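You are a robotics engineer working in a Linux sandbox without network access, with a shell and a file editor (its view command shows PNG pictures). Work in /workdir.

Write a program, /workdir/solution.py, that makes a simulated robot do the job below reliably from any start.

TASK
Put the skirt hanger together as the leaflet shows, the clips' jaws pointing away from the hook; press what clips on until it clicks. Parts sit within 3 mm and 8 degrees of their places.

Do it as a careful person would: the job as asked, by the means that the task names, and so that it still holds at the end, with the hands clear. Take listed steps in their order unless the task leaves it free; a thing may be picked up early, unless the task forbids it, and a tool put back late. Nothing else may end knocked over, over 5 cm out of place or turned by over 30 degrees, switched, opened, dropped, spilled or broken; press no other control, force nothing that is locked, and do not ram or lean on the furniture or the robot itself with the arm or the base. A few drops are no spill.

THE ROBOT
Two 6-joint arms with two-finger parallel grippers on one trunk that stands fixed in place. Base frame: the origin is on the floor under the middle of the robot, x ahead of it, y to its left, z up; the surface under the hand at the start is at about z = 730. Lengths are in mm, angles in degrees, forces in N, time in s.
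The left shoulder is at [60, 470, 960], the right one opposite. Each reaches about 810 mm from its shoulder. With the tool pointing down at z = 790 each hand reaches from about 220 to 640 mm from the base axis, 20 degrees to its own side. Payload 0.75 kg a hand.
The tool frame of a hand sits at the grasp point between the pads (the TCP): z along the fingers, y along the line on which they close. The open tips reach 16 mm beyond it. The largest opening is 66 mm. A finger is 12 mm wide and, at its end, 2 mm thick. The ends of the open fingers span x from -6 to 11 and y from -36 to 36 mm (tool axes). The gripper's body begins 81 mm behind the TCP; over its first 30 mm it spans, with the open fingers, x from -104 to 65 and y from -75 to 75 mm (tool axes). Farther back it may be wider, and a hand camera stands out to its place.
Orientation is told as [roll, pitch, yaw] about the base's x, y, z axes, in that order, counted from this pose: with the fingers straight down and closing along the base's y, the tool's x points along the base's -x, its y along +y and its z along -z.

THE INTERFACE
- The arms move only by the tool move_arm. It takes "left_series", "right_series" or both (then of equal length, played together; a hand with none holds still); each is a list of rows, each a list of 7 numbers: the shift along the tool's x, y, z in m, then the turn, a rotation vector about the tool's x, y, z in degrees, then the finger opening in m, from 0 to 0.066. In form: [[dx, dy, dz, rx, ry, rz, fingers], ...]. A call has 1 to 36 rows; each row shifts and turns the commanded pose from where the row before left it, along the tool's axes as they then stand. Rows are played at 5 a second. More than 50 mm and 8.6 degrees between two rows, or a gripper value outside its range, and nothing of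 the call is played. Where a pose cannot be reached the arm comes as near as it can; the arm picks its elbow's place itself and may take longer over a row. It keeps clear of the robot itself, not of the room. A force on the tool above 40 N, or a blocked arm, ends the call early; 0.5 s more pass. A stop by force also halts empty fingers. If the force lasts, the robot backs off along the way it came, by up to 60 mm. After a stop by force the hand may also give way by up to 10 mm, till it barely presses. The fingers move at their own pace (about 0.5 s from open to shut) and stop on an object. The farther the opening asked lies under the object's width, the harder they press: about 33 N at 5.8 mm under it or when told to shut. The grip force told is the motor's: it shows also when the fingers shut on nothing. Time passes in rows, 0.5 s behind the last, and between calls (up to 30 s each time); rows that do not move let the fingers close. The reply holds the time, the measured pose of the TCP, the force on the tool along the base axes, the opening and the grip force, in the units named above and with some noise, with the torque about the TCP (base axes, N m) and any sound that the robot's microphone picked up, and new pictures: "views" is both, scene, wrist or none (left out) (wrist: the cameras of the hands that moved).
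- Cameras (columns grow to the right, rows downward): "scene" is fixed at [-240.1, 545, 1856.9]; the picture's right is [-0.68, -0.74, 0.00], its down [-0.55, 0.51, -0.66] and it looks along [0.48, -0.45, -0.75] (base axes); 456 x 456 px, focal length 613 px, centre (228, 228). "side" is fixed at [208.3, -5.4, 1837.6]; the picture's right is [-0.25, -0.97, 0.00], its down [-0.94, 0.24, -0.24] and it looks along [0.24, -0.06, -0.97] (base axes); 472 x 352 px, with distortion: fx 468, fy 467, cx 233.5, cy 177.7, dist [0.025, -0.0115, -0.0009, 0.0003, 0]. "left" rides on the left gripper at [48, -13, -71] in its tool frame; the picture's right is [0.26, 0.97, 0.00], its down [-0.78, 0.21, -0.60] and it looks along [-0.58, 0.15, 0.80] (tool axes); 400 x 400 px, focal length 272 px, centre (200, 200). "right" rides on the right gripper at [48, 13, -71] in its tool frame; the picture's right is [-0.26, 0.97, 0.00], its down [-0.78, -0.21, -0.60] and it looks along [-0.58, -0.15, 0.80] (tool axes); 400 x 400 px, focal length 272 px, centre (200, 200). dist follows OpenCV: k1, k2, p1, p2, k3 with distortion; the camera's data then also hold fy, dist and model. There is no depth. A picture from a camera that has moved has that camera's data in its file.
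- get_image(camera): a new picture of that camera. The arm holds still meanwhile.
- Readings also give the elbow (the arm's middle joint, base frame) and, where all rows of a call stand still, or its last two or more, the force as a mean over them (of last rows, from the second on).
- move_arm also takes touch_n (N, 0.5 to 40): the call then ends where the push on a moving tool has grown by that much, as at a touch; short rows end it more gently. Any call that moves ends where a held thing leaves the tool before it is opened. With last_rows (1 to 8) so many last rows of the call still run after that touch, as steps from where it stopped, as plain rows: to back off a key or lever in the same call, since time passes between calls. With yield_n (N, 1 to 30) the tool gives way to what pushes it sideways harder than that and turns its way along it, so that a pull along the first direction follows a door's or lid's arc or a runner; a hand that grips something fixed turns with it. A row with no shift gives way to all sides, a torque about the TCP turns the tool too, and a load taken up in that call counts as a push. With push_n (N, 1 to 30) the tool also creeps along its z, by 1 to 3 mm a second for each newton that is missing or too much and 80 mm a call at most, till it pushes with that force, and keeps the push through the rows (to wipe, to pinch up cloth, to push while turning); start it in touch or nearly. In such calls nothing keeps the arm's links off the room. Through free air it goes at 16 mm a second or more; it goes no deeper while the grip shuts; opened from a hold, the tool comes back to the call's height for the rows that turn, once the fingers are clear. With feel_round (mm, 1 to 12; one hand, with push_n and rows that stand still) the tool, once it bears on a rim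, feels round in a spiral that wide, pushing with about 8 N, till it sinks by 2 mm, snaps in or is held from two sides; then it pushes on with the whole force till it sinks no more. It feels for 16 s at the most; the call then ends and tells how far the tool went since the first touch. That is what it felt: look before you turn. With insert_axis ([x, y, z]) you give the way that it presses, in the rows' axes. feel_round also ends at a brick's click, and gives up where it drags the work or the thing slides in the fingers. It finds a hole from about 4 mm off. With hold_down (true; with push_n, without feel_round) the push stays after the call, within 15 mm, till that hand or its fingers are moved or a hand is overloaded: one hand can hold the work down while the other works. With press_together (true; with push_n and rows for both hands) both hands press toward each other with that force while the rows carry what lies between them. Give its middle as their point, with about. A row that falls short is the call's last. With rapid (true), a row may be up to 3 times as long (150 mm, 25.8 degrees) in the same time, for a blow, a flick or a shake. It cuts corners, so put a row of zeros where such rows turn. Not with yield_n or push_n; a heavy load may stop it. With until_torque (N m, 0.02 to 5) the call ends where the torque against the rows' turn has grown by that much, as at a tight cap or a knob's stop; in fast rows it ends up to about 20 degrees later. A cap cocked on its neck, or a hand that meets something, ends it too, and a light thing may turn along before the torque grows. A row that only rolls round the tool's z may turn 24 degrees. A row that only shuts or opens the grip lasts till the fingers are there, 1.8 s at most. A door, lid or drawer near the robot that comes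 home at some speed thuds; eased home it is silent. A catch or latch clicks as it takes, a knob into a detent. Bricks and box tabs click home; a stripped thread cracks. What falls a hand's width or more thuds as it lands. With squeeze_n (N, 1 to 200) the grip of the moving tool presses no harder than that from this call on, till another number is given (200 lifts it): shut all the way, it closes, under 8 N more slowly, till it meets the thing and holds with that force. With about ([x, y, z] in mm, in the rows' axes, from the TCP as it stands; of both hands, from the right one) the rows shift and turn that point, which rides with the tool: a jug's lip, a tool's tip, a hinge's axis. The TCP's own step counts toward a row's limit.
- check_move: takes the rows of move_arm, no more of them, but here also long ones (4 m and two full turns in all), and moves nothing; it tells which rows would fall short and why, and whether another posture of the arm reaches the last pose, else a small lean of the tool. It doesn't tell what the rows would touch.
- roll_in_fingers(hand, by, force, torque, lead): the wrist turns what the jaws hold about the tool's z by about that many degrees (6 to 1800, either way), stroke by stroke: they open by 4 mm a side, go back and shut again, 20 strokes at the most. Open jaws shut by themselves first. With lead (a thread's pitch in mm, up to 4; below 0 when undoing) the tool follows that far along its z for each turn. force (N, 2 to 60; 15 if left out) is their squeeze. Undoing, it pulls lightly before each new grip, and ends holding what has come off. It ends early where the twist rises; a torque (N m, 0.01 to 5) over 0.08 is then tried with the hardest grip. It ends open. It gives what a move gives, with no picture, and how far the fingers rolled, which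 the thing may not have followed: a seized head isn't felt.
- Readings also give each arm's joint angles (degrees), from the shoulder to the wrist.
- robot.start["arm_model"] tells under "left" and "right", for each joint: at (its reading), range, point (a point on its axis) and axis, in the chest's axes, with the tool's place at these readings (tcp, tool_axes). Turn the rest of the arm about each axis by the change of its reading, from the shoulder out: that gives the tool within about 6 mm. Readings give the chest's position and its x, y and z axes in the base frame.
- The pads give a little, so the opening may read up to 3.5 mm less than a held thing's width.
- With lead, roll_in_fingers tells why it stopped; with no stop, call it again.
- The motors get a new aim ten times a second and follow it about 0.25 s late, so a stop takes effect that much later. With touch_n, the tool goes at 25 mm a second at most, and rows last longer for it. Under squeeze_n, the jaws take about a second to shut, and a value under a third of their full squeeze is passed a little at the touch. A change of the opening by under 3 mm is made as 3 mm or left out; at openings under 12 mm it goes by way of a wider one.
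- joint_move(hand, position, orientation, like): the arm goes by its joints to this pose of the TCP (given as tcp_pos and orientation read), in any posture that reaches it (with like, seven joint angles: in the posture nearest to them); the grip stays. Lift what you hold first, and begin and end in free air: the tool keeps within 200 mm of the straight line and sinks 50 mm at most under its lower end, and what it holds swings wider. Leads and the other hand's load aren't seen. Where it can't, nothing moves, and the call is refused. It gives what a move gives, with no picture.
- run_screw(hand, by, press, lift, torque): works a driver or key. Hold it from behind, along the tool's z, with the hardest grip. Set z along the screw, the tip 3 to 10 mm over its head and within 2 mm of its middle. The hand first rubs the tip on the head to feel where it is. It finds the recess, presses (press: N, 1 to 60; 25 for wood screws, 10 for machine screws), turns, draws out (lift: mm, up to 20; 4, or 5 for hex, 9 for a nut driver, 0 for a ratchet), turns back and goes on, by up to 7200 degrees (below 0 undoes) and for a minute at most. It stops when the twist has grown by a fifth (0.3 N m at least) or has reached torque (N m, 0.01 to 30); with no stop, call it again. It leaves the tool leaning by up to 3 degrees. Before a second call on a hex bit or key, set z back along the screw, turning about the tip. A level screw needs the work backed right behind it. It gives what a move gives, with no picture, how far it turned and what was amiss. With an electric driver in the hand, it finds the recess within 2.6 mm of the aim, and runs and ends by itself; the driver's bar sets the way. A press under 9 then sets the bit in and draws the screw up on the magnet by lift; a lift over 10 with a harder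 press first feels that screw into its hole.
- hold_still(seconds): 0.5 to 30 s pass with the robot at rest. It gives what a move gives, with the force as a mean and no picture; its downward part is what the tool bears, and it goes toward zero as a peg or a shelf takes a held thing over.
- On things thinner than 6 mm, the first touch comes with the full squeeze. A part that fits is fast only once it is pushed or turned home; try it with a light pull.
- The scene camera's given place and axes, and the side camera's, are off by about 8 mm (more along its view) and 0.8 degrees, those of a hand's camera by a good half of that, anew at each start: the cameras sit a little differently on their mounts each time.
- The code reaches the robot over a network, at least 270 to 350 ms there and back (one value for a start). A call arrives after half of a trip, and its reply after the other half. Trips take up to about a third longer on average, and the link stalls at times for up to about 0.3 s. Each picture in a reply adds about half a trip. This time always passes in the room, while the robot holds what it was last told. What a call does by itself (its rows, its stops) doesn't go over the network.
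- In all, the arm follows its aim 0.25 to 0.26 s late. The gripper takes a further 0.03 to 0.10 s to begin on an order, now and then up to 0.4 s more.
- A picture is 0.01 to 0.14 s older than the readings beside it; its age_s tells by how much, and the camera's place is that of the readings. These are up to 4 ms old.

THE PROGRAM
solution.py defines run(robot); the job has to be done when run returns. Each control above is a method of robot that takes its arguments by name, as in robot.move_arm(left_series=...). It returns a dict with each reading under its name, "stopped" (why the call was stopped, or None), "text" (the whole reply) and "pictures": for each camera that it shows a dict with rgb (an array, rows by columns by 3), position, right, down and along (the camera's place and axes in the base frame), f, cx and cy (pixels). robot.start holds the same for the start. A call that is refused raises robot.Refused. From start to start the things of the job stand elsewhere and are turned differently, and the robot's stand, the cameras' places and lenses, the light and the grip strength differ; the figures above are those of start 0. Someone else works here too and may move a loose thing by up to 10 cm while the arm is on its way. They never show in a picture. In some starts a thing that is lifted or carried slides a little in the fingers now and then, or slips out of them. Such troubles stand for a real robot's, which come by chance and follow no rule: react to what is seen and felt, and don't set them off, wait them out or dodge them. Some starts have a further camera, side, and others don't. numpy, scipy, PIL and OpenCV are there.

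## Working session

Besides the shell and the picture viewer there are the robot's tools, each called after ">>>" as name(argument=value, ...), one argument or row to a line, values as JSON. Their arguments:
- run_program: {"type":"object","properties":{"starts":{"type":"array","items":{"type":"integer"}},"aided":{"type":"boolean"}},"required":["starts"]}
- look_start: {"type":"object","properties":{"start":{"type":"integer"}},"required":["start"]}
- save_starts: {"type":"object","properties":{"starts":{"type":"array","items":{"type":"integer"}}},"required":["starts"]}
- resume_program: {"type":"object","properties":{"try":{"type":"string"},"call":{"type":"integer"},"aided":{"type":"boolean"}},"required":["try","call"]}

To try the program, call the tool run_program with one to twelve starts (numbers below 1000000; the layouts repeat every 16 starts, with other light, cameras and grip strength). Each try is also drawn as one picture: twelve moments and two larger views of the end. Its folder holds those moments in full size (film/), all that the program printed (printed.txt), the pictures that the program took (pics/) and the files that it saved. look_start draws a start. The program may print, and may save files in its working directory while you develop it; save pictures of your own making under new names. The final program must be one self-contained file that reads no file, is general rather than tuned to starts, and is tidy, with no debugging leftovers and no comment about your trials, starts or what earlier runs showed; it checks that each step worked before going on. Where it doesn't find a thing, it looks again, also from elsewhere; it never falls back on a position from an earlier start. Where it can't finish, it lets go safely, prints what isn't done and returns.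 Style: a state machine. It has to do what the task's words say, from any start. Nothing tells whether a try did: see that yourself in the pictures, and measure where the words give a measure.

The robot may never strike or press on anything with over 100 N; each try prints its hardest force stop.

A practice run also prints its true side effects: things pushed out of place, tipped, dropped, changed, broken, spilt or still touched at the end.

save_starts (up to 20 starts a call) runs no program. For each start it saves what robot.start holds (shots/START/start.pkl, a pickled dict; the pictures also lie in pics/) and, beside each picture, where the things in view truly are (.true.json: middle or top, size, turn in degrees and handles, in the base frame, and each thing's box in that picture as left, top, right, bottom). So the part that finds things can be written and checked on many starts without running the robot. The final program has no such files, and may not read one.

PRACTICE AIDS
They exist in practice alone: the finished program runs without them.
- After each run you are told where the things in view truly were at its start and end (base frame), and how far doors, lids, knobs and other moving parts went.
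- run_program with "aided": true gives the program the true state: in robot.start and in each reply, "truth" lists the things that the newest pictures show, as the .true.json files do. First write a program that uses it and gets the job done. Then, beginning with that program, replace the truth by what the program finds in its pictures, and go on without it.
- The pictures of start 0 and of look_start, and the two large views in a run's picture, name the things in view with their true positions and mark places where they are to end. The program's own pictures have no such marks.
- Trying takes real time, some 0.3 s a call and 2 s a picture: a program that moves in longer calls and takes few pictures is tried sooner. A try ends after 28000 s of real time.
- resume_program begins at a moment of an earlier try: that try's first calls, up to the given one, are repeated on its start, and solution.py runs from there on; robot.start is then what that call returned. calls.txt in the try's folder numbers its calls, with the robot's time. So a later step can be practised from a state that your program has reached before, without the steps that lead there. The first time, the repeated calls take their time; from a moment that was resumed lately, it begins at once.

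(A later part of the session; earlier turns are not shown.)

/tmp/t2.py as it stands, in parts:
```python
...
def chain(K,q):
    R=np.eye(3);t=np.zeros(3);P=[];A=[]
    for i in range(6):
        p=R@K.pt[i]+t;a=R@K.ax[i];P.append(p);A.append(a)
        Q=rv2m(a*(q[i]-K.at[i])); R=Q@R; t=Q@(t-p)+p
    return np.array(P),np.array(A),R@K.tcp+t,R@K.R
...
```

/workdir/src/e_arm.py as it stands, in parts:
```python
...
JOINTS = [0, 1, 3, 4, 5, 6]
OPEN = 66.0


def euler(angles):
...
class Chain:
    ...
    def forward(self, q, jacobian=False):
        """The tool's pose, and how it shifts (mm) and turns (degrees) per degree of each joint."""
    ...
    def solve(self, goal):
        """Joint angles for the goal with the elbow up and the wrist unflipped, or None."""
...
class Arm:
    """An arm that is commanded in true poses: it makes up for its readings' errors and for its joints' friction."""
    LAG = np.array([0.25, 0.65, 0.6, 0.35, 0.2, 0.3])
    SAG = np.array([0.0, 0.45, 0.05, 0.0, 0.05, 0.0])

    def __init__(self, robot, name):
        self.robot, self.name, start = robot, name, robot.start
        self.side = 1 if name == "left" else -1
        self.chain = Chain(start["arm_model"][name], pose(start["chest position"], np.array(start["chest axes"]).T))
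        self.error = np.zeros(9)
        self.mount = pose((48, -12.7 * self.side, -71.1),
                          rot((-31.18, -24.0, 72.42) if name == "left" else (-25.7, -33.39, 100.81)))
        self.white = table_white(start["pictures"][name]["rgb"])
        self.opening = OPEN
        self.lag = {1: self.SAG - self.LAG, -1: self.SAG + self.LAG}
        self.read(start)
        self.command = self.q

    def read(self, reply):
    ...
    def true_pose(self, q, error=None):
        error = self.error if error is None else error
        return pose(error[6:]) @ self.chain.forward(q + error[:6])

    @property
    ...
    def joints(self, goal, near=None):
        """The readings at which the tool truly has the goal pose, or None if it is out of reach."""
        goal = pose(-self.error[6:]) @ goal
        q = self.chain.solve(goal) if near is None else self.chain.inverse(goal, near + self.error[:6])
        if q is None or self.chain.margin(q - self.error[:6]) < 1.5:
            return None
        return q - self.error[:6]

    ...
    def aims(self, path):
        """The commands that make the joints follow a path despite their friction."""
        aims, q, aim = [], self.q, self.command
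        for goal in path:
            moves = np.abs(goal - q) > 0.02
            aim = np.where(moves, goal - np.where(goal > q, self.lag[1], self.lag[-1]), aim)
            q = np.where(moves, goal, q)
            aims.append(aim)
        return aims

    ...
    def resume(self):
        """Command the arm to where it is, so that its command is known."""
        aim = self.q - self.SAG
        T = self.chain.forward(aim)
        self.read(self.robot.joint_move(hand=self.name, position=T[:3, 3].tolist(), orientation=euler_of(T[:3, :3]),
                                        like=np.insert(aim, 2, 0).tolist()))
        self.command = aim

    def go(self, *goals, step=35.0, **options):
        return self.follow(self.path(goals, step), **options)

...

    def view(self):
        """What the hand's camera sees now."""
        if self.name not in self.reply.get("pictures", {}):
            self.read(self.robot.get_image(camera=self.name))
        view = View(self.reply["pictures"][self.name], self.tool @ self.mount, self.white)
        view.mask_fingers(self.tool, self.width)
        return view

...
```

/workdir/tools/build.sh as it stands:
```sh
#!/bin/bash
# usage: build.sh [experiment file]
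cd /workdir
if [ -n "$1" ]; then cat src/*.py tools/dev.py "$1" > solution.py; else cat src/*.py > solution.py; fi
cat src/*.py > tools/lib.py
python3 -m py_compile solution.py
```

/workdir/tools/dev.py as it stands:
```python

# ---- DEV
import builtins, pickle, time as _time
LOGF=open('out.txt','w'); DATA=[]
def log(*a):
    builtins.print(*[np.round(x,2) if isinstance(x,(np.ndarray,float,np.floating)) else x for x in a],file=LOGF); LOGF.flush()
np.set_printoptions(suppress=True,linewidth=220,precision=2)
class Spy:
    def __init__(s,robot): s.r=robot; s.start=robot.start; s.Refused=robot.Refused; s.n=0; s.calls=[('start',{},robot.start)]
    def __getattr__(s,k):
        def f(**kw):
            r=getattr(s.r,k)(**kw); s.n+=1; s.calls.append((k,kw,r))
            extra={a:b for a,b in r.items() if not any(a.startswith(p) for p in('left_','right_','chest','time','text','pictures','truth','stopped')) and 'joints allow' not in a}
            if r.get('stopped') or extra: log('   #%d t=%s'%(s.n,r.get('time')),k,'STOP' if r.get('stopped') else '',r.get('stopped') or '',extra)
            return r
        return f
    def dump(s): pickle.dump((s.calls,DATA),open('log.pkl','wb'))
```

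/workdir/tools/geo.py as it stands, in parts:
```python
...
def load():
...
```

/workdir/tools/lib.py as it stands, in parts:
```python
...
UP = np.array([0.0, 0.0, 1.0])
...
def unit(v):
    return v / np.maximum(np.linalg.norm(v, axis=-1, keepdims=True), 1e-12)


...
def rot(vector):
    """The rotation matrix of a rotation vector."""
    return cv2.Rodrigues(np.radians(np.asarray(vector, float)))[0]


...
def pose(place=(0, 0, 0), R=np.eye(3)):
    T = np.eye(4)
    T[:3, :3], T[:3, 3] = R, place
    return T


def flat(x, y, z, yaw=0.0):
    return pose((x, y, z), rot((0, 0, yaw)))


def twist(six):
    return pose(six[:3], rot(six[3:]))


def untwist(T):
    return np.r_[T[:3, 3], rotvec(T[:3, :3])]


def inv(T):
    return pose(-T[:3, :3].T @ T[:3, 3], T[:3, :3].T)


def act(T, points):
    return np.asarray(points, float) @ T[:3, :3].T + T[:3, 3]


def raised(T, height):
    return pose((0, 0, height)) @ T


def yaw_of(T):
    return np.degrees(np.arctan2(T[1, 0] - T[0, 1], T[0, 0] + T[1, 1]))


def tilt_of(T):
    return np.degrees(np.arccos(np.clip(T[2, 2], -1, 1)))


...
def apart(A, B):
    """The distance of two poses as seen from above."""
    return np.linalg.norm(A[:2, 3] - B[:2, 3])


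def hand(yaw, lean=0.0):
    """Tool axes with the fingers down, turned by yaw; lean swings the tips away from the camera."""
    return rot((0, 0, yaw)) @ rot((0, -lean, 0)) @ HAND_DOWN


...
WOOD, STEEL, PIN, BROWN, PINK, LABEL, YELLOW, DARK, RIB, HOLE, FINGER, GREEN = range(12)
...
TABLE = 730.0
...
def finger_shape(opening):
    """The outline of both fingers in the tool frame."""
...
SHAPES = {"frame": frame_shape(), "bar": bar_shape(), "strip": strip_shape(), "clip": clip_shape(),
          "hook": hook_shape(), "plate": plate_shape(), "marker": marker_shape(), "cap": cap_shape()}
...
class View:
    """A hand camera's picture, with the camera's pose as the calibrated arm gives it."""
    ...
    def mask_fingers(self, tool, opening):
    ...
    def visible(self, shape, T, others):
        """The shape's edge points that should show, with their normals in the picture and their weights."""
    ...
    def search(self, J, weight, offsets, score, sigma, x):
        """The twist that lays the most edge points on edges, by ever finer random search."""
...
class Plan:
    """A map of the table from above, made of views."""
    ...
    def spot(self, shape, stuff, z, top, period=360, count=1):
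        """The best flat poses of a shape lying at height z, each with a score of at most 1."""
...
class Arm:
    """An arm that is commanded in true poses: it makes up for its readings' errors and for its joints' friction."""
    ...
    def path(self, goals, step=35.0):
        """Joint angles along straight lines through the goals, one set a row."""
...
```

```bash
cd /workdir && sort -s -k2,2 runs/008_start3/out.txt
```

```text
right A [[-3.3, -2.7, -3.6], [-0.9, -0.5, -0.8], [-0.1, 0.9, 0.3], [0.4, -0.5, 0.0], [0.1, -3.1, -1.1]] [ 0.08 -0.07  0.16] [-0.69  0.12 -0.44]
right A [[-1.4, -4.0, -4.7], [-0.1, -0.8, -1.3], [-0.2, -1.2, -2.5], [-1.2, -0.8, -3.2], [-1.7, 1.6, 0.9]] [-0.44 -0.03  0.38] [0.16 0.01 0.08]
right A [[-1.6, -1.8, -3.5], [-2.1, -1.5, -3.5], [-0.2, 0.4, -0.8], [-0.9, -1.4, -1.1], [0.9, -0.6, 3.1]] [-0.18  0.19  0.03] [ 0.   -0.28 -0.07]
right A [[0.1, -0.9, -0.7], [-0.2, -0.0, 0.1], [-0.9, -0.4, -0.3], [-0.1, -0.9, -0.7], [-1.5, -0.3, -0.8]] [-0.19  0.11  0.14] [-0.29  0.28  0.19]
right A [[-0.2, -0.9, -1.2], [-0.2, 0.7, -0.7], [1.0, -1.0, 0.2], [-0.9, 0.6, -0.9], [0.5, -0.5, 1.7]] [ 0.24  0.07 -0.13] [ 0.24  0.07 -0.33]
right A [[0.6, 0.0, -0.7], [0.1, -0.9, -0.6], [0.1, 0.4, 0.5], [-0.5, 0.3, -1.0], [-0.2, 0.4, -0.0]] [-0.2   0.21  0.11] [ 0.16 -0.19  0.09]
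right A [[2.1, -0.8, -1.4], [-0.4, -0.2, 0.2], [0.2, 0.2, -0.5], [-0.4, -0.4, -0.5], [-1.8, 1.1, -0.1]] [-0.19 -0.3  -0.01] [0.21 0.2  0.22]
right A [[1.0, 0.2, -0.2], [-0.7, 0.8, 0.2], [0.2, -0.4, 0.1], [-0.6, -0.0, -0.0], [1.0, -0.5, 0.5]] [-0.23  0.13 -0.29] [ 0.08  0.1  -0.29]
right A [[0.4, 0.5, 0.5], [0.1, -0.3, -0.3], [-1.6, -2.1, -1.8], [0.9, 1.7, 1.2], [0.5, 0.2, 1.6]] [ 0.34 -0.32  0.24] [ 0.33 -0.23  0.14]
right A [[0.6, -0.0, -0.1], [-1.3, 1.2, 0.1], [0.6, -0.2, 0.3], [-0.5, -1.1, -0.8], [0.9, -0.3, -0.1]] [-0.29  0.24  0.21] [ 0.17 -0.14 -0.39]
right A [[1.7, -0.1, 0.9], [0.2, -0.2, -0.2], [-0.2, -0.5, 0.7], [0.5, 0.3, -0.8], [-1.5, -0.2, -1.2]] [-0.05 -0.09  0.18] [-0.21  0.03  0.28]
right A [[1.5, -0.0, 0.8], [0.1, -0.1, -0.8], [0.8, 0.1, 1.7], [-0.5, 0.6, -0.2], [-2.4, 0.5, -0.7]] [ 0.02 -0.1   0.24] [-0.06  0.39  0.56]
left A [[-0.4, 1.8, -2.8], [-0.2, 0.4, -1.2], [0.1, 0.0, 1.7], [-0.7, 0.1, -1.0], [0.1, -0.8, -0.4]] [0.18 0.15 0.05] [ 0.01 -0.06 -0.19]
left A [[-1.2, 1.7, -3.4], [-0.4, -0.3, -1.3], [-1.2, 0.1, -0.9], [-0.5, 0.6, -0.8], [-0.3, -1.3, 1.8]] [ 0.33 -0.02  0.06] [-0.25 -0.04 -0.11]
left A [[-0.6, 1.6, -4.4], [-1.0, 1.8, -3.1], [-0.0, -1.2, 0.1], [-0.3, 0.9, -1.3], [-0.9, 1.6, 0.8]] [0.12 0.07 0.3 ] [0.26 0.24 0.21]
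left A [[-0.5, 1.8, -3.9], [-0.4, 0.3, -0.1], [-0.8, -0.4, 0.1], [0.4, 0.8, -0.8], [-0.0, -0.5, 0.9]] [ 0.11 -0.04  0.07] [-0.03 -0.28 -0.26]
left A [[-1.1, -0.6, -1.9], [-0.6, 0.9, -0.9], [-0.4, -0.9, 1.0], [1.4, 0.9, -0.7], [1.2, 1.3, 0.3]] [ 0.02 -0.13 -0.04] [-0.05 -0.07  0.24]
left A [[-1.9, 1.4, -3.7], [0.7, -0.9, 1.3], [-0.1, 0.6, -1.1], [0.3, -0.4, 1.4], [-1.1, 1.6, -1.9]] [-0.3  -0.03  0.  ] [0.42 0.36 0.08]
left A [[-2.1, 0.0, -2.4], [0.9, -0.5, 0.9], [-1.6, 1.8, -1.7], [0.9, -1.2, 1.2], [0.1, -0.0, 0.6]] [ 0.06 -0.46 -0.44] [0.08 0.07 0.25]
left A [[-0.6, -0.3, -0.4], [0.5, -0.2, 0.0], [-1.3, 1.2, -2.1], [1.6, -1.3, 1.6], [-0.5, -0.1, 0.1]] [-0.53 -0.28 -0.1 ] [ 0.14  0.02 -0.24]
left A [[-0.8, 0.2, -1.4], [-0.0, -1.2, 0.6], [-0.3, 0.3, 0.3], [0.1, 0.1, -0.1], [-0.7, -0.5, -0.0]] [0.18 0.02 0.39] [-0.36  0.21  0.06]
left A [[-2.6, 1.4, -3.4], [2.0, -0.8, 2.0], [-0.6, -1.3, 0.6], [-0.7, 1.0, -1.2], [-1.9, 1.1, -1.6]] [0.28 0.19 0.27] [ 0.44  0.35 -0.25]
left A [[0.2, -1.8, 0.4], [-1.0, 1.1, -0.7], [0.9, -0.7, 1.6], [-0.6, -0.1, -0.8], [0.1, 1.0, -0.2]] [ 0.21 -0.04  0.14] [0.29 0.07 0.26]
left A [[-0.6, 0.6, -1.1], [0.9, -0.2, 0.6], [-0.0, 0.6, -0.9], [-0.7, 1.1, -1.2], [-1.7, 1.2, -1.1]] [ 0.06  0.24 -0.32] [ 0.24  0.33 -0.12]
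right B [[-2.2, -3.1, -6.9], [-0.9, -1.2, -2.6], [-0.2, -0.6, -0.2], [0.3, 0.7, 2.3], [1.9, 2.9, 2.3]] [-0.01 -0.05  0.26] [ 0.66 -0.63  0.07]
right B [[-5.1, -3.6, -8.5], [-0.4, -1.2, -4.8], [1.5, 0.6, -0.1], [1.1, -1.3, 1.6], [1.1, -0.2, 3.4]] [-0.14 -0.01 -0.12] [ 0.28 -0.28 -0.12]
right B [[-3.4, -3.6, -7.4], [-0.6, -1.0, -4.0], [0.6, -1.4, -0.2], [-0.3, 0.2, 1.2], [2.7, 3.4, 5.4]] [ 0.04  0.17 -0.05] [ 1.   -0.63  0.02]
right B [[-4.3, -3.1, -7.6], [-1.1, -0.4, -1.8], [0.6, -0.2, -0.8], [0.4, -0.9, 0.5], [3.9, 1.5, 4.6]] [-0.11  0.16  0.14] [ 0.51 -0.71 -0.34]
right B [[-2.0, -6.4, -8.1], [1.1, 0.7, -1.8], [0.9, -0.2, 1.2], [-0.3, -0.1, 1.3], [0.4, 2.7, 2.1]] [-0.12  0.09 -0.05] [ 0.56 -0.16  0.07]
right B [[-3.5, -2.9, -8.4], [-0.1, -0.5, -0.7], [0.6, 0.9, 2.7], [0.4, -0.4, 0.2], [0.7, -0.3, -0.4]] [-0.06  0.03 -0.3 ] [-0.06  0.03 -0.1 ]
right B [[-2.7, -3.9, -8.6], [-0.1, -1.1, -4.0], [2.4, 1.5, 1.5], [-0.4, -1.7, -0.6], [1.1, -0.7, 3.9]] [-0.19  0.1  -0.09] [-0.09 -0.2   0.09]
right B [[-1.1, -5.5, -9.2], [-1.3, -1.4, -3.4], [-1.6, 1.1, 0.2], [0.5, 1.9, 1.1], [0.5, 1.2, 3.6]] [ 0.46 -0.23 -0.18] [ 0.4  -0.44  0.02]
right B [[-2.0, -4.4, -8.1], [1.1, -0.8, -1.7], [0.2, -0.0, -0.3], [0.3, 0.8, 0.6], [1.2, 1.0, 4.1]] [ 0.2  -0.04  0.12] [ 0.32 -0.23 -0.16]
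right B [[-0.8, -3.7, -9.7], [-1.3, -1.7, -4.6], [2.1, -1.4, 0.3], [0.4, 1.5, 0.0], [-1.3, -0.5, 3.8]] [ 0.39 -0.2  -0.07] [-0.15  0.25  0.13]
right B [[-4.0, -2.3, -8.8], [-0.1, -0.8, -2.8], [1.9, -0.8, -1.0], [1.4, -0.3, 1.1], [1.5, 0.0, 5.1]] [ 0.12 -0.2  -0.02] [ 0.2  -0.26 -0.02]
right B [[-2.6, -2.4, -8.9], [-1.4, -2.0, -3.1], [2.0, 1.0, 1.8], [-0.1, 0.1, 1.9], [1.8, 2.1, 2.8]] [0.04 0.12 0.09] [ 0.65 -0.38 -0.09]
left B [[-2.3, 3.4, -7.5], [-1.1, 0.0, -0.9], [-1.0, -0.3, 0.1], [0.1, -0.4, -0.3], [0.3, 0.4, 3.5]] [-0.19 -0.08 -0.33] [-0.18 -0.18  0.27]
left B [[-2.7, 2.7, -7.1], [-2.0, 2.2, -4.1], [0.1, -0.3, -0.1], [0.8, 0.7, -0.2], [2.4, -1.7, 4.7]] [ 0.11 -0.05 -0.16] [-0.79 -0.5   0.21]
left B [[-4.8, 5.4, -12.2], [-1.0, -0.4, -4.4], [-0.6, -1.5, 1.2], [-0.7, -0.2, -0.9], [-0.3, -0.5, 1.7]] [-0.   -0.01 -0.01] [-0.34 -0.13 -0.05]
left B [[-3.0, 1.8, -7.9], [-2.0, 1.3, -4.9], [-1.2, 0.6, 0.6], [1.5, -0.8, 2.2], [2.2, -1.0, 3.5]] [-0.34 -0.27  0.19] [-0.41 -0.39  0.08]
left B [[-1.2, 3.2, -9.1], [-1.3, 2.2, -2.4], [-0.6, -0.3, -0.9], [-0.6, -0.5, 0.9], [1.0, -3.2, 4.7]] [0.15 0.03 0.06] [-0.72 -0.44 -0.1 ]
left B [[-4.0, 3.2, -10.5], [-2.3, 1.4, -2.6], [0.2, -1.7, 0.7], [-0.6, -0.6, -0.3], [-0.9, -0.2, 2.7]] [-0.18 -0.11  0.01] [-0.25 -0.23  0.1 ]
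left B [[-3.6, 4.3, -8.2], [-1.6, -0.8, -1.5], [-0.5, -0.3, -0.6], [0.8, 0.7, -0.9], [0.5, -0.3, 3.7]] [ 0.01 -0.32  0.03] [-0.32 -0.07  0.21]
left B [[-4.7, 4.6, -9.1], [-1.7, -0.7, -0.9], [1.3, -1.2, -0.2], [-0.6, 0.9, 0.0], [1.3, -1.3, 4.1]] [ 0.12  0.12 -0.16] [-0.51 -0.37  0.02]
left B [[-3.2, 4.3, -9.2], [-0.9, 0.8, -2.8], [-0.8, -1.3, -0.1], [-1.9, -0.8, 0.1], [0.5, -1.6, 4.8]] [-0.01  0.24  0.01] [-0.45 -0.48 -0.31]
left B [[-3.6, 4.6, -10.1], [-1.9, -1.4, -2.8], [-1.8, -1.0, -0.5], [-1.6, 0.7, -0.7], [0.6, -0.7, 4.3]] [ 0.28  0.19 -0.13] [-0.27 -0.39 -0.12]
left B [[-3.7, 4.2, -9.5], [-0.8, 0.3, -1.6], [-0.8, 1.2, -1.3], [0.2, 0.3, 0.9], [2.7, -1.2, 3.6]] [0.09 0.04 0.02] [-0.27 -0.73  0.02]
left B [[-5.2, 3.8, -10.8], [-2.2, 1.5, -4.3], [-0.4, -1.8, -0.5], [-0.1, 0.8, 0.5], [2.2, -1.0, 5.3]] [-0.03  0.2   0.17] [-0.59 -0.49 -0.23]
```

```bash
cd /workdir
cat > /tmp/t1.py <<'E'
import sys,pickle,time,json,glob
sys.path.insert(0,'tools')
from lib import *
np.set_printoptions(suppress=True,linewidth=220,precision=1)
class Rb: pass
for k in range(16):
    r=Rb(); r.start=pickle.load(open(f'shots/{k}/start.pkl','rb'))
    out=[]
    for n in('left','right'):
        A=Arm(r,n); t=time.time(); A.view()
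        view = View(A.reply["pictures"][A.name], np.eye(4), A.white)
        fit = view.fit(finger_shape(A.width), inv(A.mount), (3.2, 3.2, 6, 0.35, 0.35, 0.35), np.eye(4))
        out.append((n,round(fit.share,2),np.exp(A.white).round()))
    print(k,out)
E
python3 /tmp/t1.py; cat shots/0/pics/000_right.true.json | head -30
```

```text
0 [('left', np.float64(0.96), array([147., 138., 119.], dtype=float32)), ('right', np.float64(0.89), array([153., 143., 126.], dtype=float32))]
1 [('left', np.float64(0.84), array([112., 107.,  96.], dtype=float32)), ('right', np.float64(0.78), array([129., 124., 110.], dtype=float32))]
2 [('left', np.float64(0.96), array([174., 162., 141.], dtype=float32)), ('right', np.float64(0.88), array([137., 135., 123.], dtype=float32))]
3 [('left', np.float64(0.88), array([117., 115., 104.], dtype=float32)), ('right', np.float64(0.9), array([136., 127., 114.], dtype=float32))]
4 [('left', np.float64(0.97), array([141., 133., 116.], dtype=float32)), ('right', np.float64(0.78), array([150., 144., 129.], dtype=float32))]
5 [('left', np.float64(0.91), array([200., 192., 186.], dtype=float32)), ('right', np.float64(0.8), array([151., 142., 127.], dtype=float32))]
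6 [('left', np.float64(0.98), array([170., 160., 143.], dtype=float32)), ('right', np.float64(0.78), array([150., 142., 130.], dtype=float32))]
7 [('left', np.float64(0.96), array([167., 154., 137.], dtype=float32)), ('right', np.float64(0.73), array([160., 147., 127.], dtype=float32))]
8 [('left', np.float64(0.85), array([113., 108.,  97.], dtype=float32)), ('right', np.float64(0.8), array([170., 170., 158.], dtype=float32))]
9 [('left', np.float64(0.96), array([140., 136., 123.], dtype=float32)), ('right', np.float64(0.71), array([171., 160., 140.], dtype=float32))]
10 [('left', np.float64(0.87), array([122., 109.,  95.], dtype=float32)), ('right', np.float64(0.79), array([152., 143., 128.], dtype=float32))]
11 [('left', np.float64(1.0), array([151., 147., 133.], dtype=float32)), ('right', np.float64(0.97), array([141., 135., 125.], dtype=float32))]
12 [('left', np.float64(0.95), array([117., 109.,  96.], dtype=float32)), ('right', np.float64(0.87), array([159., 147., 130.], dtype=float32))]
13 [('left', np.float64(0.96), array([152., 145., 133.], dtype=float32)), ('right', np.float64(0.88), array([151., 145., 130.], dtype=float32))]
14 [('left', np.float64(0.8), array([179., 169., 147.], dtype=float32)), ('right', np.float64(0.82), array([138., 131., 114.], dtype=float32))]
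15 [('left', np.float64(0.99), array([176., 172., 158.], dtype=float32)), ('right', np.float64(0.79), array([149., 147., 135.], dtype=float32))]
{"time_s": 0.0, "things": [{"name": "hanger frame", "centre": [410.0, -50.0, 741.0], "size": [292.0, 197.0, 22.0], "yaw": -90.0, "tilt": 0, "foot_top_z": [730.0, 751.0], "box": [287, 0, 400, 154]}, {"name": "clip bar", "centre": [450.0, 180.0, 748.0], "size": [288.0, 12.0, 10.0], "yaw": 0.0, "tilt": 0, "foot_top_z": [743.0, 753.0]}, {"name": "clip bar", "centre": [450.0, 223.0, 748.0], "size": [288.0, 12.0, 10.0], "yaw": 0.0, "tilt": 0, "foot_top_z": [743.0, 753.0]}, {"name": "clip bar", "centre": [450.0, 266.0, 748.0], "size": [288.0, 12.0, 10.0], "yaw": 0.0, "tilt": 0, "foot_top_z": [743.0, 753.0]}, {"name": "side strip", "centre": [450.0, 310.0, 747.0], "size": [18.0, 148.0, 9.0], "yaw": -90.0, "tilt": 0, "foot_top_z": [743.0, 752.0]}, {"name": "side strip", "centre": [450.0, 356.0, 747.0], "size": [18.0, 148.0, 9.0], "yaw": -90.0, "tilt": 0, "foot_top_z": [743.0, 752.0]}, {"name": "skirt clip", "centre": [335.0, -321.0, 745.0], "size": [24.0, 48.0, 20.0], "yaw": -86.0, "tilt": 0, "foot_top_z": [735.0, 755.0], "box": [170, 32, 202, 82]}, {"name": "skirt clip", "centre": [335.0, -394.0, 745.0], "size": [24.0, 48.0, 20.0], "yaw": -95.0, "tilt": 0, "foot_top_z": [735.0, 755.0], "box": [115, 50, 146, 97]}, {"name": "skirt clip", "centre": [335.0, -470.0, 745.0], "size": [24.0, 48.0, 20.0], "yaw": -88.0, "tilt": 0, "foot_top_z": [735.0, 755.0], "box": [56, 67, 94, 112]}, {"name": "skirt clip", "centre": [413.0, -321.0, 745.0], "size": [24.0, 48.0, 20.0], "yaw": -86.0, "tilt": 0, "foot_top_z": [735.0, 755.0], "box": [188, 98, 216, 140]}, {"name": "skirt clip", "centre": [413.0, -394.0, 745.0], "size": [24.0, 48.0, 20.0], "yaw": -95.0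, "tilt": 0, "foot_top_z": [735.0, 755.0], "box": [138, 113, 164, 152]}, {"name": "skirt clip", "centre": [413.0, -470.0, 745.0], "size": [24.0, 48.0, 20.0], "yaw": -88.0, "tilt": 0, "foot_top_z": [735.0, 755.0], "box": [85, 126, 117, 165]}, {"name": "hanger hook", "centre": [534.0, -340.0, 746.0], "size": [56.0, 111.0, 8.0], "yaw": -90.0, "tilt": 0, "foot_top_z": [742.0, 750.0], "box": [183, 161, 230, 224]}, {"name": "head plate", "centre": [472.0, -455.0, 739.0], "size": [72.0, 24.0, 9.0], "yaw": -90.0, "tilt": 0, "foot_top_z": [735.0, 744.0], "box": [103, 164, 152, 187]}, {"name": "size marker", "centre": [523.0, -455.0, 743.0], "size": [26.0, 22.0, 17.0], "yaw": -90.0, "tilt": 0, "foot_top_z": [735.0, 752.0], "box": [128, 195, 149, 214]}, {"name": "corner cap", "centre": [575.0, -425.0, 742.0], "size": [22.0, 22.0, 14.0], "yaw": 0.0, "tilt": 0, "foot_top_z": [735.0, 749.0], "box": [160, 217, 173, 232]}]}
```

```bash
cd /workdir && python3 - <<'E'
s=open('src/e_arm.py').read()
s=s.replace('''        self.error = np.zeros(9)
        self.mount = pose((48, -12.7 * self.side, -71.1),
                          rot((-31.18, -24.0, 72.42) if name == "left" else (-25.7, -33.39, 100.81)))
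''','''        self.error = np.zeros(12)
        self.drawn_mount = pose((48, -12.7 * self.side, -71.1),
                                rot((-31.18, -24.0, 72.42) if name == "left" else (-25.7, -33.39, 100.81)))
        self.mount, self.mount_fits = self.drawn_mount, []
''')
s=s.replace('''        return pose(error[6:]) @ self.chain.forward(q + error[:6])
''','''        return pose(error[6:9]) @ self.chain.forward(q + error[:6])

    def camera_pose(self, q, error=None):
        error = self.error if error is None else error
        return self.true_pose(q, error) @ pose(R=rot(error[9:])) @ self.mount
''')
s=s.replace("goal = pose(-self.error[6:]) @ goal","goal = pose(-self.error[6:9]) @ goal")
s=s.replace("moves = np.abs(goal - q) > 0.02","moves = np.abs(goal - q) > self.GRAIN")
s=s.replace('''    SAG = np.array([0.0, 0.45, 0.05, 0.0, 0.05, 0.0])
''','''    SAG = np.array([0.0, 0.7, 0.3, 0.0, 0.05, 0.0])
    GRAIN = np.array([0.04, 0.06, 0.08, 0.2, 0.2, 0.2])
''')
s=s.replace("LAG = np.array([0.25, 0.65, 0.6, 0.35, 0.2, 0.3])","LAG = np.array([0.3, 0.6, 0.45, 0.2, 0.15, 0.25])")
i=s.index("    def view(self):")
s=s[:i]+'''    def travel(self, goal, **options):
        """Go to the goal by a way that stays above everything on the table."""
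        here = self.tool
        stops = [raised(T, CLEAR - T[2, 3]) for T in (here, goal) if T[2, 3] < CLEAR - 5]
        return self.go(*(stops if apart(here, goal) > 15 else []), goal, **options)

    def park(self):
        self.travel(pose((300, 380 * self.side, 930), hand(-20 * self.side)))

    def over(self, point, yaw, height, lean=0.0):
        """A pose in reach that points the fingers at a place from some way off, as upright as may be."""
        across = unit(np.cross(point - self.chain.points[1], UP))
        for tilt in (0, 10, 20, 30, -10, 40):
            R = rot(across * tilt) @ hand(yaw, lean)
            T = pose(point - R[:, 2] * height, R)
            if self.joints(T) is not None and self.joints(raised(T, max(0, CLEAR - T[2, 3]))) is not None:
                return T
        return None

    def bearing(self, point):
        """The yaw at which the hand is not twisted when it is over a point."""
        return np.degrees(np.arctan2(*(point - self.chain.points[1])[1::-1]))

    def picture(self):
        if self.name not in self.reply.get("pictures", {}):
            self.read(self.robot.get_image(camera=self.name))
        return self.reply["pictures"][self.name]

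    def view(self):
        """What the hand's camera sees now."""
        view = View(self.picture(), self.camera_pose(self.q), self.white)
        view.mask_fingers(self.tool, self.width)
        return view

    def find_mount(self):
        """Find how the camera sits on the hand, from the open fingers in its picture."""
        view = View(self.picture(), np.eye(4), self.white)
        fit = view.fit(finger_shape(self.width), inv(self.drawn_mount), (3.2, 3.2, 6, 0.35, 0.35, 0.35), np.eye(4))
        if fit.share > 0.75:
            self.mount_fits.append(untwist(fit.pose @ self.drawn_mount))
            self.mount = self.drawn_mount @ inv(twist(np.median(self.mount_fits, axis=0)))


'''
s=s.replace('OPEN = 66.0\n','OPEN = 66.0\nCLEAR = TABLE + 75\n')
open('src/e_arm.py','w').write(s)
E
cat > src/f_bench.py <<'E'
# ---------------------------------------------------------------------------- the bench

Sighting = namedtuple("Sighting", "arm q frame weight lay")


class Bench:
    """Both arms and the frame. Sightings of the frame tell where it lies and how far the arms' readings are off."""
    ERROR_SPREAD = np.array([1, 1.5, 1.5, 2.5, 2.5, 2, 6, 6, 4, 0.3, 0.3, 0.3])

    def __init__(self, robot):
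        self.arms = self.left, self.right = Arm(robot, "left"), Arm(robot, "right")
        self.lays, self.sightings = [], []
        self.random = np.random.default_rng(1)
        self.frame = None

    def search_frame(self, arm, attempt):
        """A rough pose of the frame from pictures taken high above the table, or None."""
        views = []
        x, y = ((340, -130), (420, -60), (300, -220), (440, -200))[attempt % 4]
        for turn, lean in ((0, -20), (-15, 12), (40, -5)):
            place = np.array([x, y if arm is self.right else y + 170, 1020.0])
            arm.travel(arm.over(place, -arm.side * (15 + turn), 0, lean), look=True)
            arm.find_mount()
            views.append(arm.view())
        score, guess = Plan(views).spot(SHAPES["frame"], WOOD, TABLE, 7.7)[0]
        log("search", score, guess[:2, 3], yaw_of(guess))
        return guess if score > 0.35 else None

    def sight_frame(self, arm, sigma, others=()):
        """Fit the frame in the arm's picture, and add that to the calibration."""
        view = arm.view()
        fit = view.fit(SHAPES["frame"], self.frame, sigma, pose(act(arm.tool, (0, 0, -40))), others)
        log("sight", arm.name, fit.seen, fit.share, untwist(inv(self.frame) @ fit.pose))
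        if fit.share < 0.6 or fit.seen < 60:
            return False
        spread = np.linalg.inv(fit.information + 1e-4 * np.eye(6)) + np.diag([0.4] * 3 + [0.2] * 3) ** 2
        self.sightings.append(Sighting(arm, arm.q, inv(view.camera) @ fit.pose,
                                       np.linalg.cholesky(np.linalg.inv(spread)).T, len(self.lays) - 1))
        self.adjust()
        return True

    def adjust(self):
        """The arms' errors and the frame's places that agree best with all sightings."""
        x = np.r_[self.left.error, self.right.error, np.ravel(self.lays)]
        prior = np.r_[np.tile(self.ERROR_SPREAD ** -2, 2), np.zeros(len(x) - 24)]
        for _ in range(2):
            H, g = np.diag(prior + 1e-6), prior * x
            for s in self.sightings:
                def miss(v):
                    pivot = pose(act(s.arm.true_pose(s.q), (0, 0, -40)))
                    seen = s.arm.camera_pose(s.q, v[:12]) @ s.frame
                    return s.weight @ untwist(inv(pivot) @ seen @ inv(flat(v[12], v[13], TABLE, v[14])) @ pivot)

                used = np.r_[np.arange(12) + 12 * self.arms.index(s.arm), np.arange(3) + 24 + 3 * s.lay]
                r = miss(x[used])
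                J = np.array([miss(x[used] + 0.01 * e) - r for e in np.eye(15)]).T / 0.01
                trust = 1 if s is self.sightings[-1] and _ == 0 else 1 / max(1, np.linalg.norm(r) / 4)
                H[np.ix_(used, used)] += trust * J.T @ J
                g[used] += trust * J.T @ r
            x = x - np.linalg.solve(H, g)
        self.left.error, self.right.error, self.lays = x[:12], x[12:24], list(x[24:].reshape(-1, 3))
        self.frame = flat(*self.lays[-1][:2], TABLE, self.lays[-1][2])

    def lay_frame(self, guess):
        self.frame = guess
        self.lays.append(np.array([guess[0, 3], guess[1, 3], yaw_of(guess)]))

    def viewpoint(self, arm, heights):
        """A pose that shows much of the frame, in a posture unlike those that have seen it before."""
        known = [s.q for s in self.sightings if s.arm is arm] + [arm.q]
        best, merit = None, 0
        for _ in range(40):
            point = act(self.frame, (self.random.choice((-120, 120)), self.random.choice((70, 70, -50)), 8))
            T = arm.over(point, arm.bearing(point) + self.random.uniform(-150, 150), self.random.uniform(*heights),
                         self.random.uniform(-12, 22))
            if T is None or T[0, 3] > 520:
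                continue
            view = View(arm.picture(), T @ arm.mount, arm.white)
            view.mask_fingers(T, OPEN)
            shown = view.visible(SHAPES["frame"], self.frame, ())[4].sum()
            novelty = min(np.linalg.norm((arm.joints(T) - q) * (1, 1, 1, 1, 1, 0.3)) for q in known)
            if min(shown, 350) * novelty > merit:
                best, merit = T, min(shown, 350) * novelty
        return best

    def calibrate(self, arm, count):
        """Look at the frame from several sides. Tells whether it was where it was thought to be."""
        seen = 0
        for attempt in range(count + 3):
            known = sum(s.arm is arm for s in self.sightings)
            goal = self.viewpoint(arm, (170, 220) if known < 2 else (70, 150))
            if goal is not None:
                arm.travel(goal, look=True)
                fresh = not any(s.lay == len(self.lays) - 1 for s in self.sightings)
                scale = 1 if known < 2 or fresh else 0.4
                seen += self.sight_frame(arm, np.array([7, 7, 6, 2, 2, 2.5]) * scale)
            if seen == count:
                return True
        return False


E
cat >> tools/dev.py <<'E'
def truth(robot,name=None):
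    for k,kw,r in reversed(robot.calls):
        if r.get('truth'):
            t=r['truth']; t=t['things'] if isinstance(t,dict) else t
            return [x for x in t if name is None or name in x['name']]
    return []
def P(T): return '(%.1f %.1f %.1f y%.1f t%.1f)'%(*T[:3,3],yaw_of(T),tilt_of(T))
E
cat > exp/e3.py <<'E'
def run(robot):
    robot=Spy(robot)
    try: body(robot)
    finally: robot.dump()
def body(robot):
    B=Bench(robot); L,R=B.arms
    L.resume();R.resume(); L.park()
    B.lay_frame(B.search_frame(R,0))
    log(B.calibrate(R,8),R.error,P(B.frame),robot.n)
    views=[]
    for x,y,yaw in ((300,-420,0),(430,-400,20),(430,-520,0),(380,-330,-90)):
        R.travel(R.over(np.array([x,y,735.]),yaw,190),look=True); views.append(R.view())
    DATA.append(views); DATA.append((R.q,R.error,R.mount))
    R.park()
    B.search_frame(L,0)
    log(B.calibrate(L,8),L.error,P(B.frame),robot.n)
    views=[]
    for x,y,yaw in ((300,220,0),(450,220,0),(400,300,-90),(400,150,90)):
        L.travel(L.over(np.array([x,y,735.]),yaw,190),look=True); views.append(L.view())
    DATA.append(views)
    L.park()
    for s in B.sightings:
        F=s.arm.camera_pose(s.q)@s.frame; pv=pose(act(s.arm.true_pose(s.q),(0,0,100)))
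        log(s.arm.name,s.q,untwist(inv(pv)@F@inv(B.frame)@pv))
    log(truth(robot,'frame'))
E
tools/build.sh exp/e3.py
```

```text
(no output)
```

>>> run_program(
  starts=[0,5],
  aided=true,
)

```text
start 0: the program crashed; ended at 177 s after 37 calls; force stops 0; side effects: none; picture: runs/009_start0/film.png
truly, at the start (base frame, mm): hanger frame middle [410.0, -50.0, 741.0], turned -90.0 degrees; clip bar middle [450.0, 180.0, 748.0], turned 0.0 degrees; clip bar middle [450.0, 223.0, 748.0], turned 0.0 degrees; clip bar middle [450.0, 266.0, 748.0], turned 0.0 degrees; side strip middle [450.0, 310.0, 747.0], turned -90.0 degrees; side strip middle [450.0, 356.0, 747.0], turned -90.0 degrees; skirt clip middle [335.0, -321.0, 745.0], turned -86.0 degrees; skirt clip middle [335.0, -394.0, 745.0], turned -95.0 degrees; skirt clip middle [335.0, -470.0, 745.0], turned -88.0 degrees; skirt clip middle [413.0, -321.0, 745.0], turned -86.0 degrees; skirt clip middle [413.0, -394.0, 745.0], turned -95.0 degrees; skirt clip middle [413.0, -470.0, 745.0], turned -88.0 degrees; hanger hook middle [534.0, -340.0, 746.0], turned -90.0 degrees; head plate middle [472.0, -455.0, 739.0], turned -90.0 degrees; size marker middle [523.0, -455.0, 743.0], turned -90.0 degrees; corner cap middle [575.0, -425.0, 742.0], turned 0.0 degrees
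truly, at the end (base frame, mm): hanger frame middle [410.0, -50.0, 741.0], turned -90.0 degrees; clip bar middle [450.0, 180.0, 748.0], turned 0.0 degrees; clip bar middle [450.0, 223.0, 748.0], turned 0.0 degrees; clip bar middle [450.0, 266.0, 748.0], turned 0.0 degrees; side strip middle [450.0, 310.0, 747.0], turned -90.0 degrees; side strip middle [450.0, 356.0, 747.0], turned -90.0 degrees; skirt clip middle [335.0, -321.0, 745.0], turned -86.0 degrees; skirt clip middle [335.0, -394.0, 745.0], turned -95.0 degrees; skirt clip middle [335.0, -470.0, 745.0], turned -88.0 degrees; skirt clip middle [413.0, -321.0, 745.0], turned -86.0 degrees; skirt clip middle [413.0, -394.0, 745.0], turned -95.0 degrees; skirt clip middle [413.0, -470.0, 745.0], turned -88.0 degrees; hanger hook middle [534.0, -340.0, 746.0], turned -90.0 degrees; head plate middle [472.0, -455.0, 739.0], turned -90.0 degrees; size marker middle [523.0, -455.0, 743.0], turned -90.0 degrees; corner cap middle [575.0, -425.0, 742.0], turned 0.0 degrees
Traceback (most recent call last):
  File "solution.py", line 907, in run
    finally: robot.dump()
             ~~~~~~~~~~^^
  File "solution.py", line 896, in dump
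    def dump(s): pickle.dump((s.calls,DATA),open('log.pkl','wb'))
                 ~~~~~~~~~~~^^^^^^^^^^^^^^^^^^^^^^^^^^^^^^^^^^^^^
_pickle.PicklingError: Can't pickle <class '<run_path>.View'>: import of module '<run_path>' failed

start 5: the program crashed; ended at 162 s after 37 calls; force stops 0; side effects: none; picture: runs/009_start5/film.png
truly, at the start (base frame, mm): hanger frame middle [443.0, -58.0, 741.0], turned -34.0 degrees; clip bar middle [450.0, 180.0, 748.0], turned 0.0 degrees; clip bar middle [450.0, 223.0, 748.0], turned 0.0 degrees; clip bar middle [450.0, 266.0, 748.0], turned 0.0 degrees; side strip middle [450.0, 310.0, 747.0], turned -90.0 degrees; side strip middle [450.0, 356.0, 747.0], turned -90.0 degrees; skirt clip middle [331.0, -322.0, 745.0], turned -86.0 degrees; skirt clip middle [330.0, -395.0, 745.0], turned -95.0 degrees; skirt clip middle [329.0, -472.0, 745.0], turned -88.0 degrees; skirt clip middle [409.0, -322.0, 745.0], turned -86.0 degrees; skirt clip middle [408.0, -396.0, 745.0], turned -95.0 degrees; skirt clip middle [407.0, -472.0, 745.0], turned -88.0 degrees; hanger hook middle [530.0, -343.0, 746.0], turned -90.0 degrees; head plate middle [466.0, -457.0, 739.0], turned -90.0 degrees; size marker middle [517.0, -458.0, 743.0], turned -90.0 degrees; corner cap middle [570.0, -428.0, 742.0], turned 0.0 degrees
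truly, at the end (base frame, mm): hanger frame middle [443.0, -58.0, 741.0], turned -34.0 degrees; clip bar middle [450.0, 180.0, 748.0], turned 0.0 degrees; clip bar middle [450.0, 223.0, 748.0], turned 0.0 degrees; clip bar middle [450.0, 266.0, 748.0], turned 0.0 degrees; side strip middle [450.0, 310.0, 747.0], turned -90.0 degrees; side strip middle [450.0, 356.0, 747.0], turned -90.0 degrees; skirt clip middle [331.0, -322.0, 745.0], turned -86.0 degrees; skirt clip middle [330.0, -395.0, 745.0], turned -95.0 degrees; skirt clip middle [329.0, -472.0, 745.0], turned -88.0 degrees; skirt clip middle [409.0, -322.0, 745.0], turned -86.0 degrees; skirt clip middle [408.0, -396.0, 745.0], turned -95.0 degrees; skirt clip middle [407.0, -472.0, 745.0], turned -88.0 degrees; hanger hook middle [530.0, -343.0, 746.0], turned -90.0 degrees; head plate middle [466.0, -457.0, 739.0], turned -90.0 degrees; size marker middle [517.0, -458.0, 743.0], turned -90.0 degrees; corner cap middle [570.0, -428.0, 742.0], turned 0.0 degrees
Traceback (most recent call last):
  File "solution.py", line 907, in run
    finally: robot.dump()
             ~~~~~~~~~~^^
  File "solution.py", line 896, in dump
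    def dump(s): pickle.dump((s.calls,DATA),open('log.pkl','wb'))
                 ~~~~~~~~~~~^^^^^^^^^^^^^^^^^^^^^^^^^^^^^^^^^^^^^
_pickle.PicklingError: Can't pickle <class '<run_path>.View'>: import of module '<run_path>' failed
```

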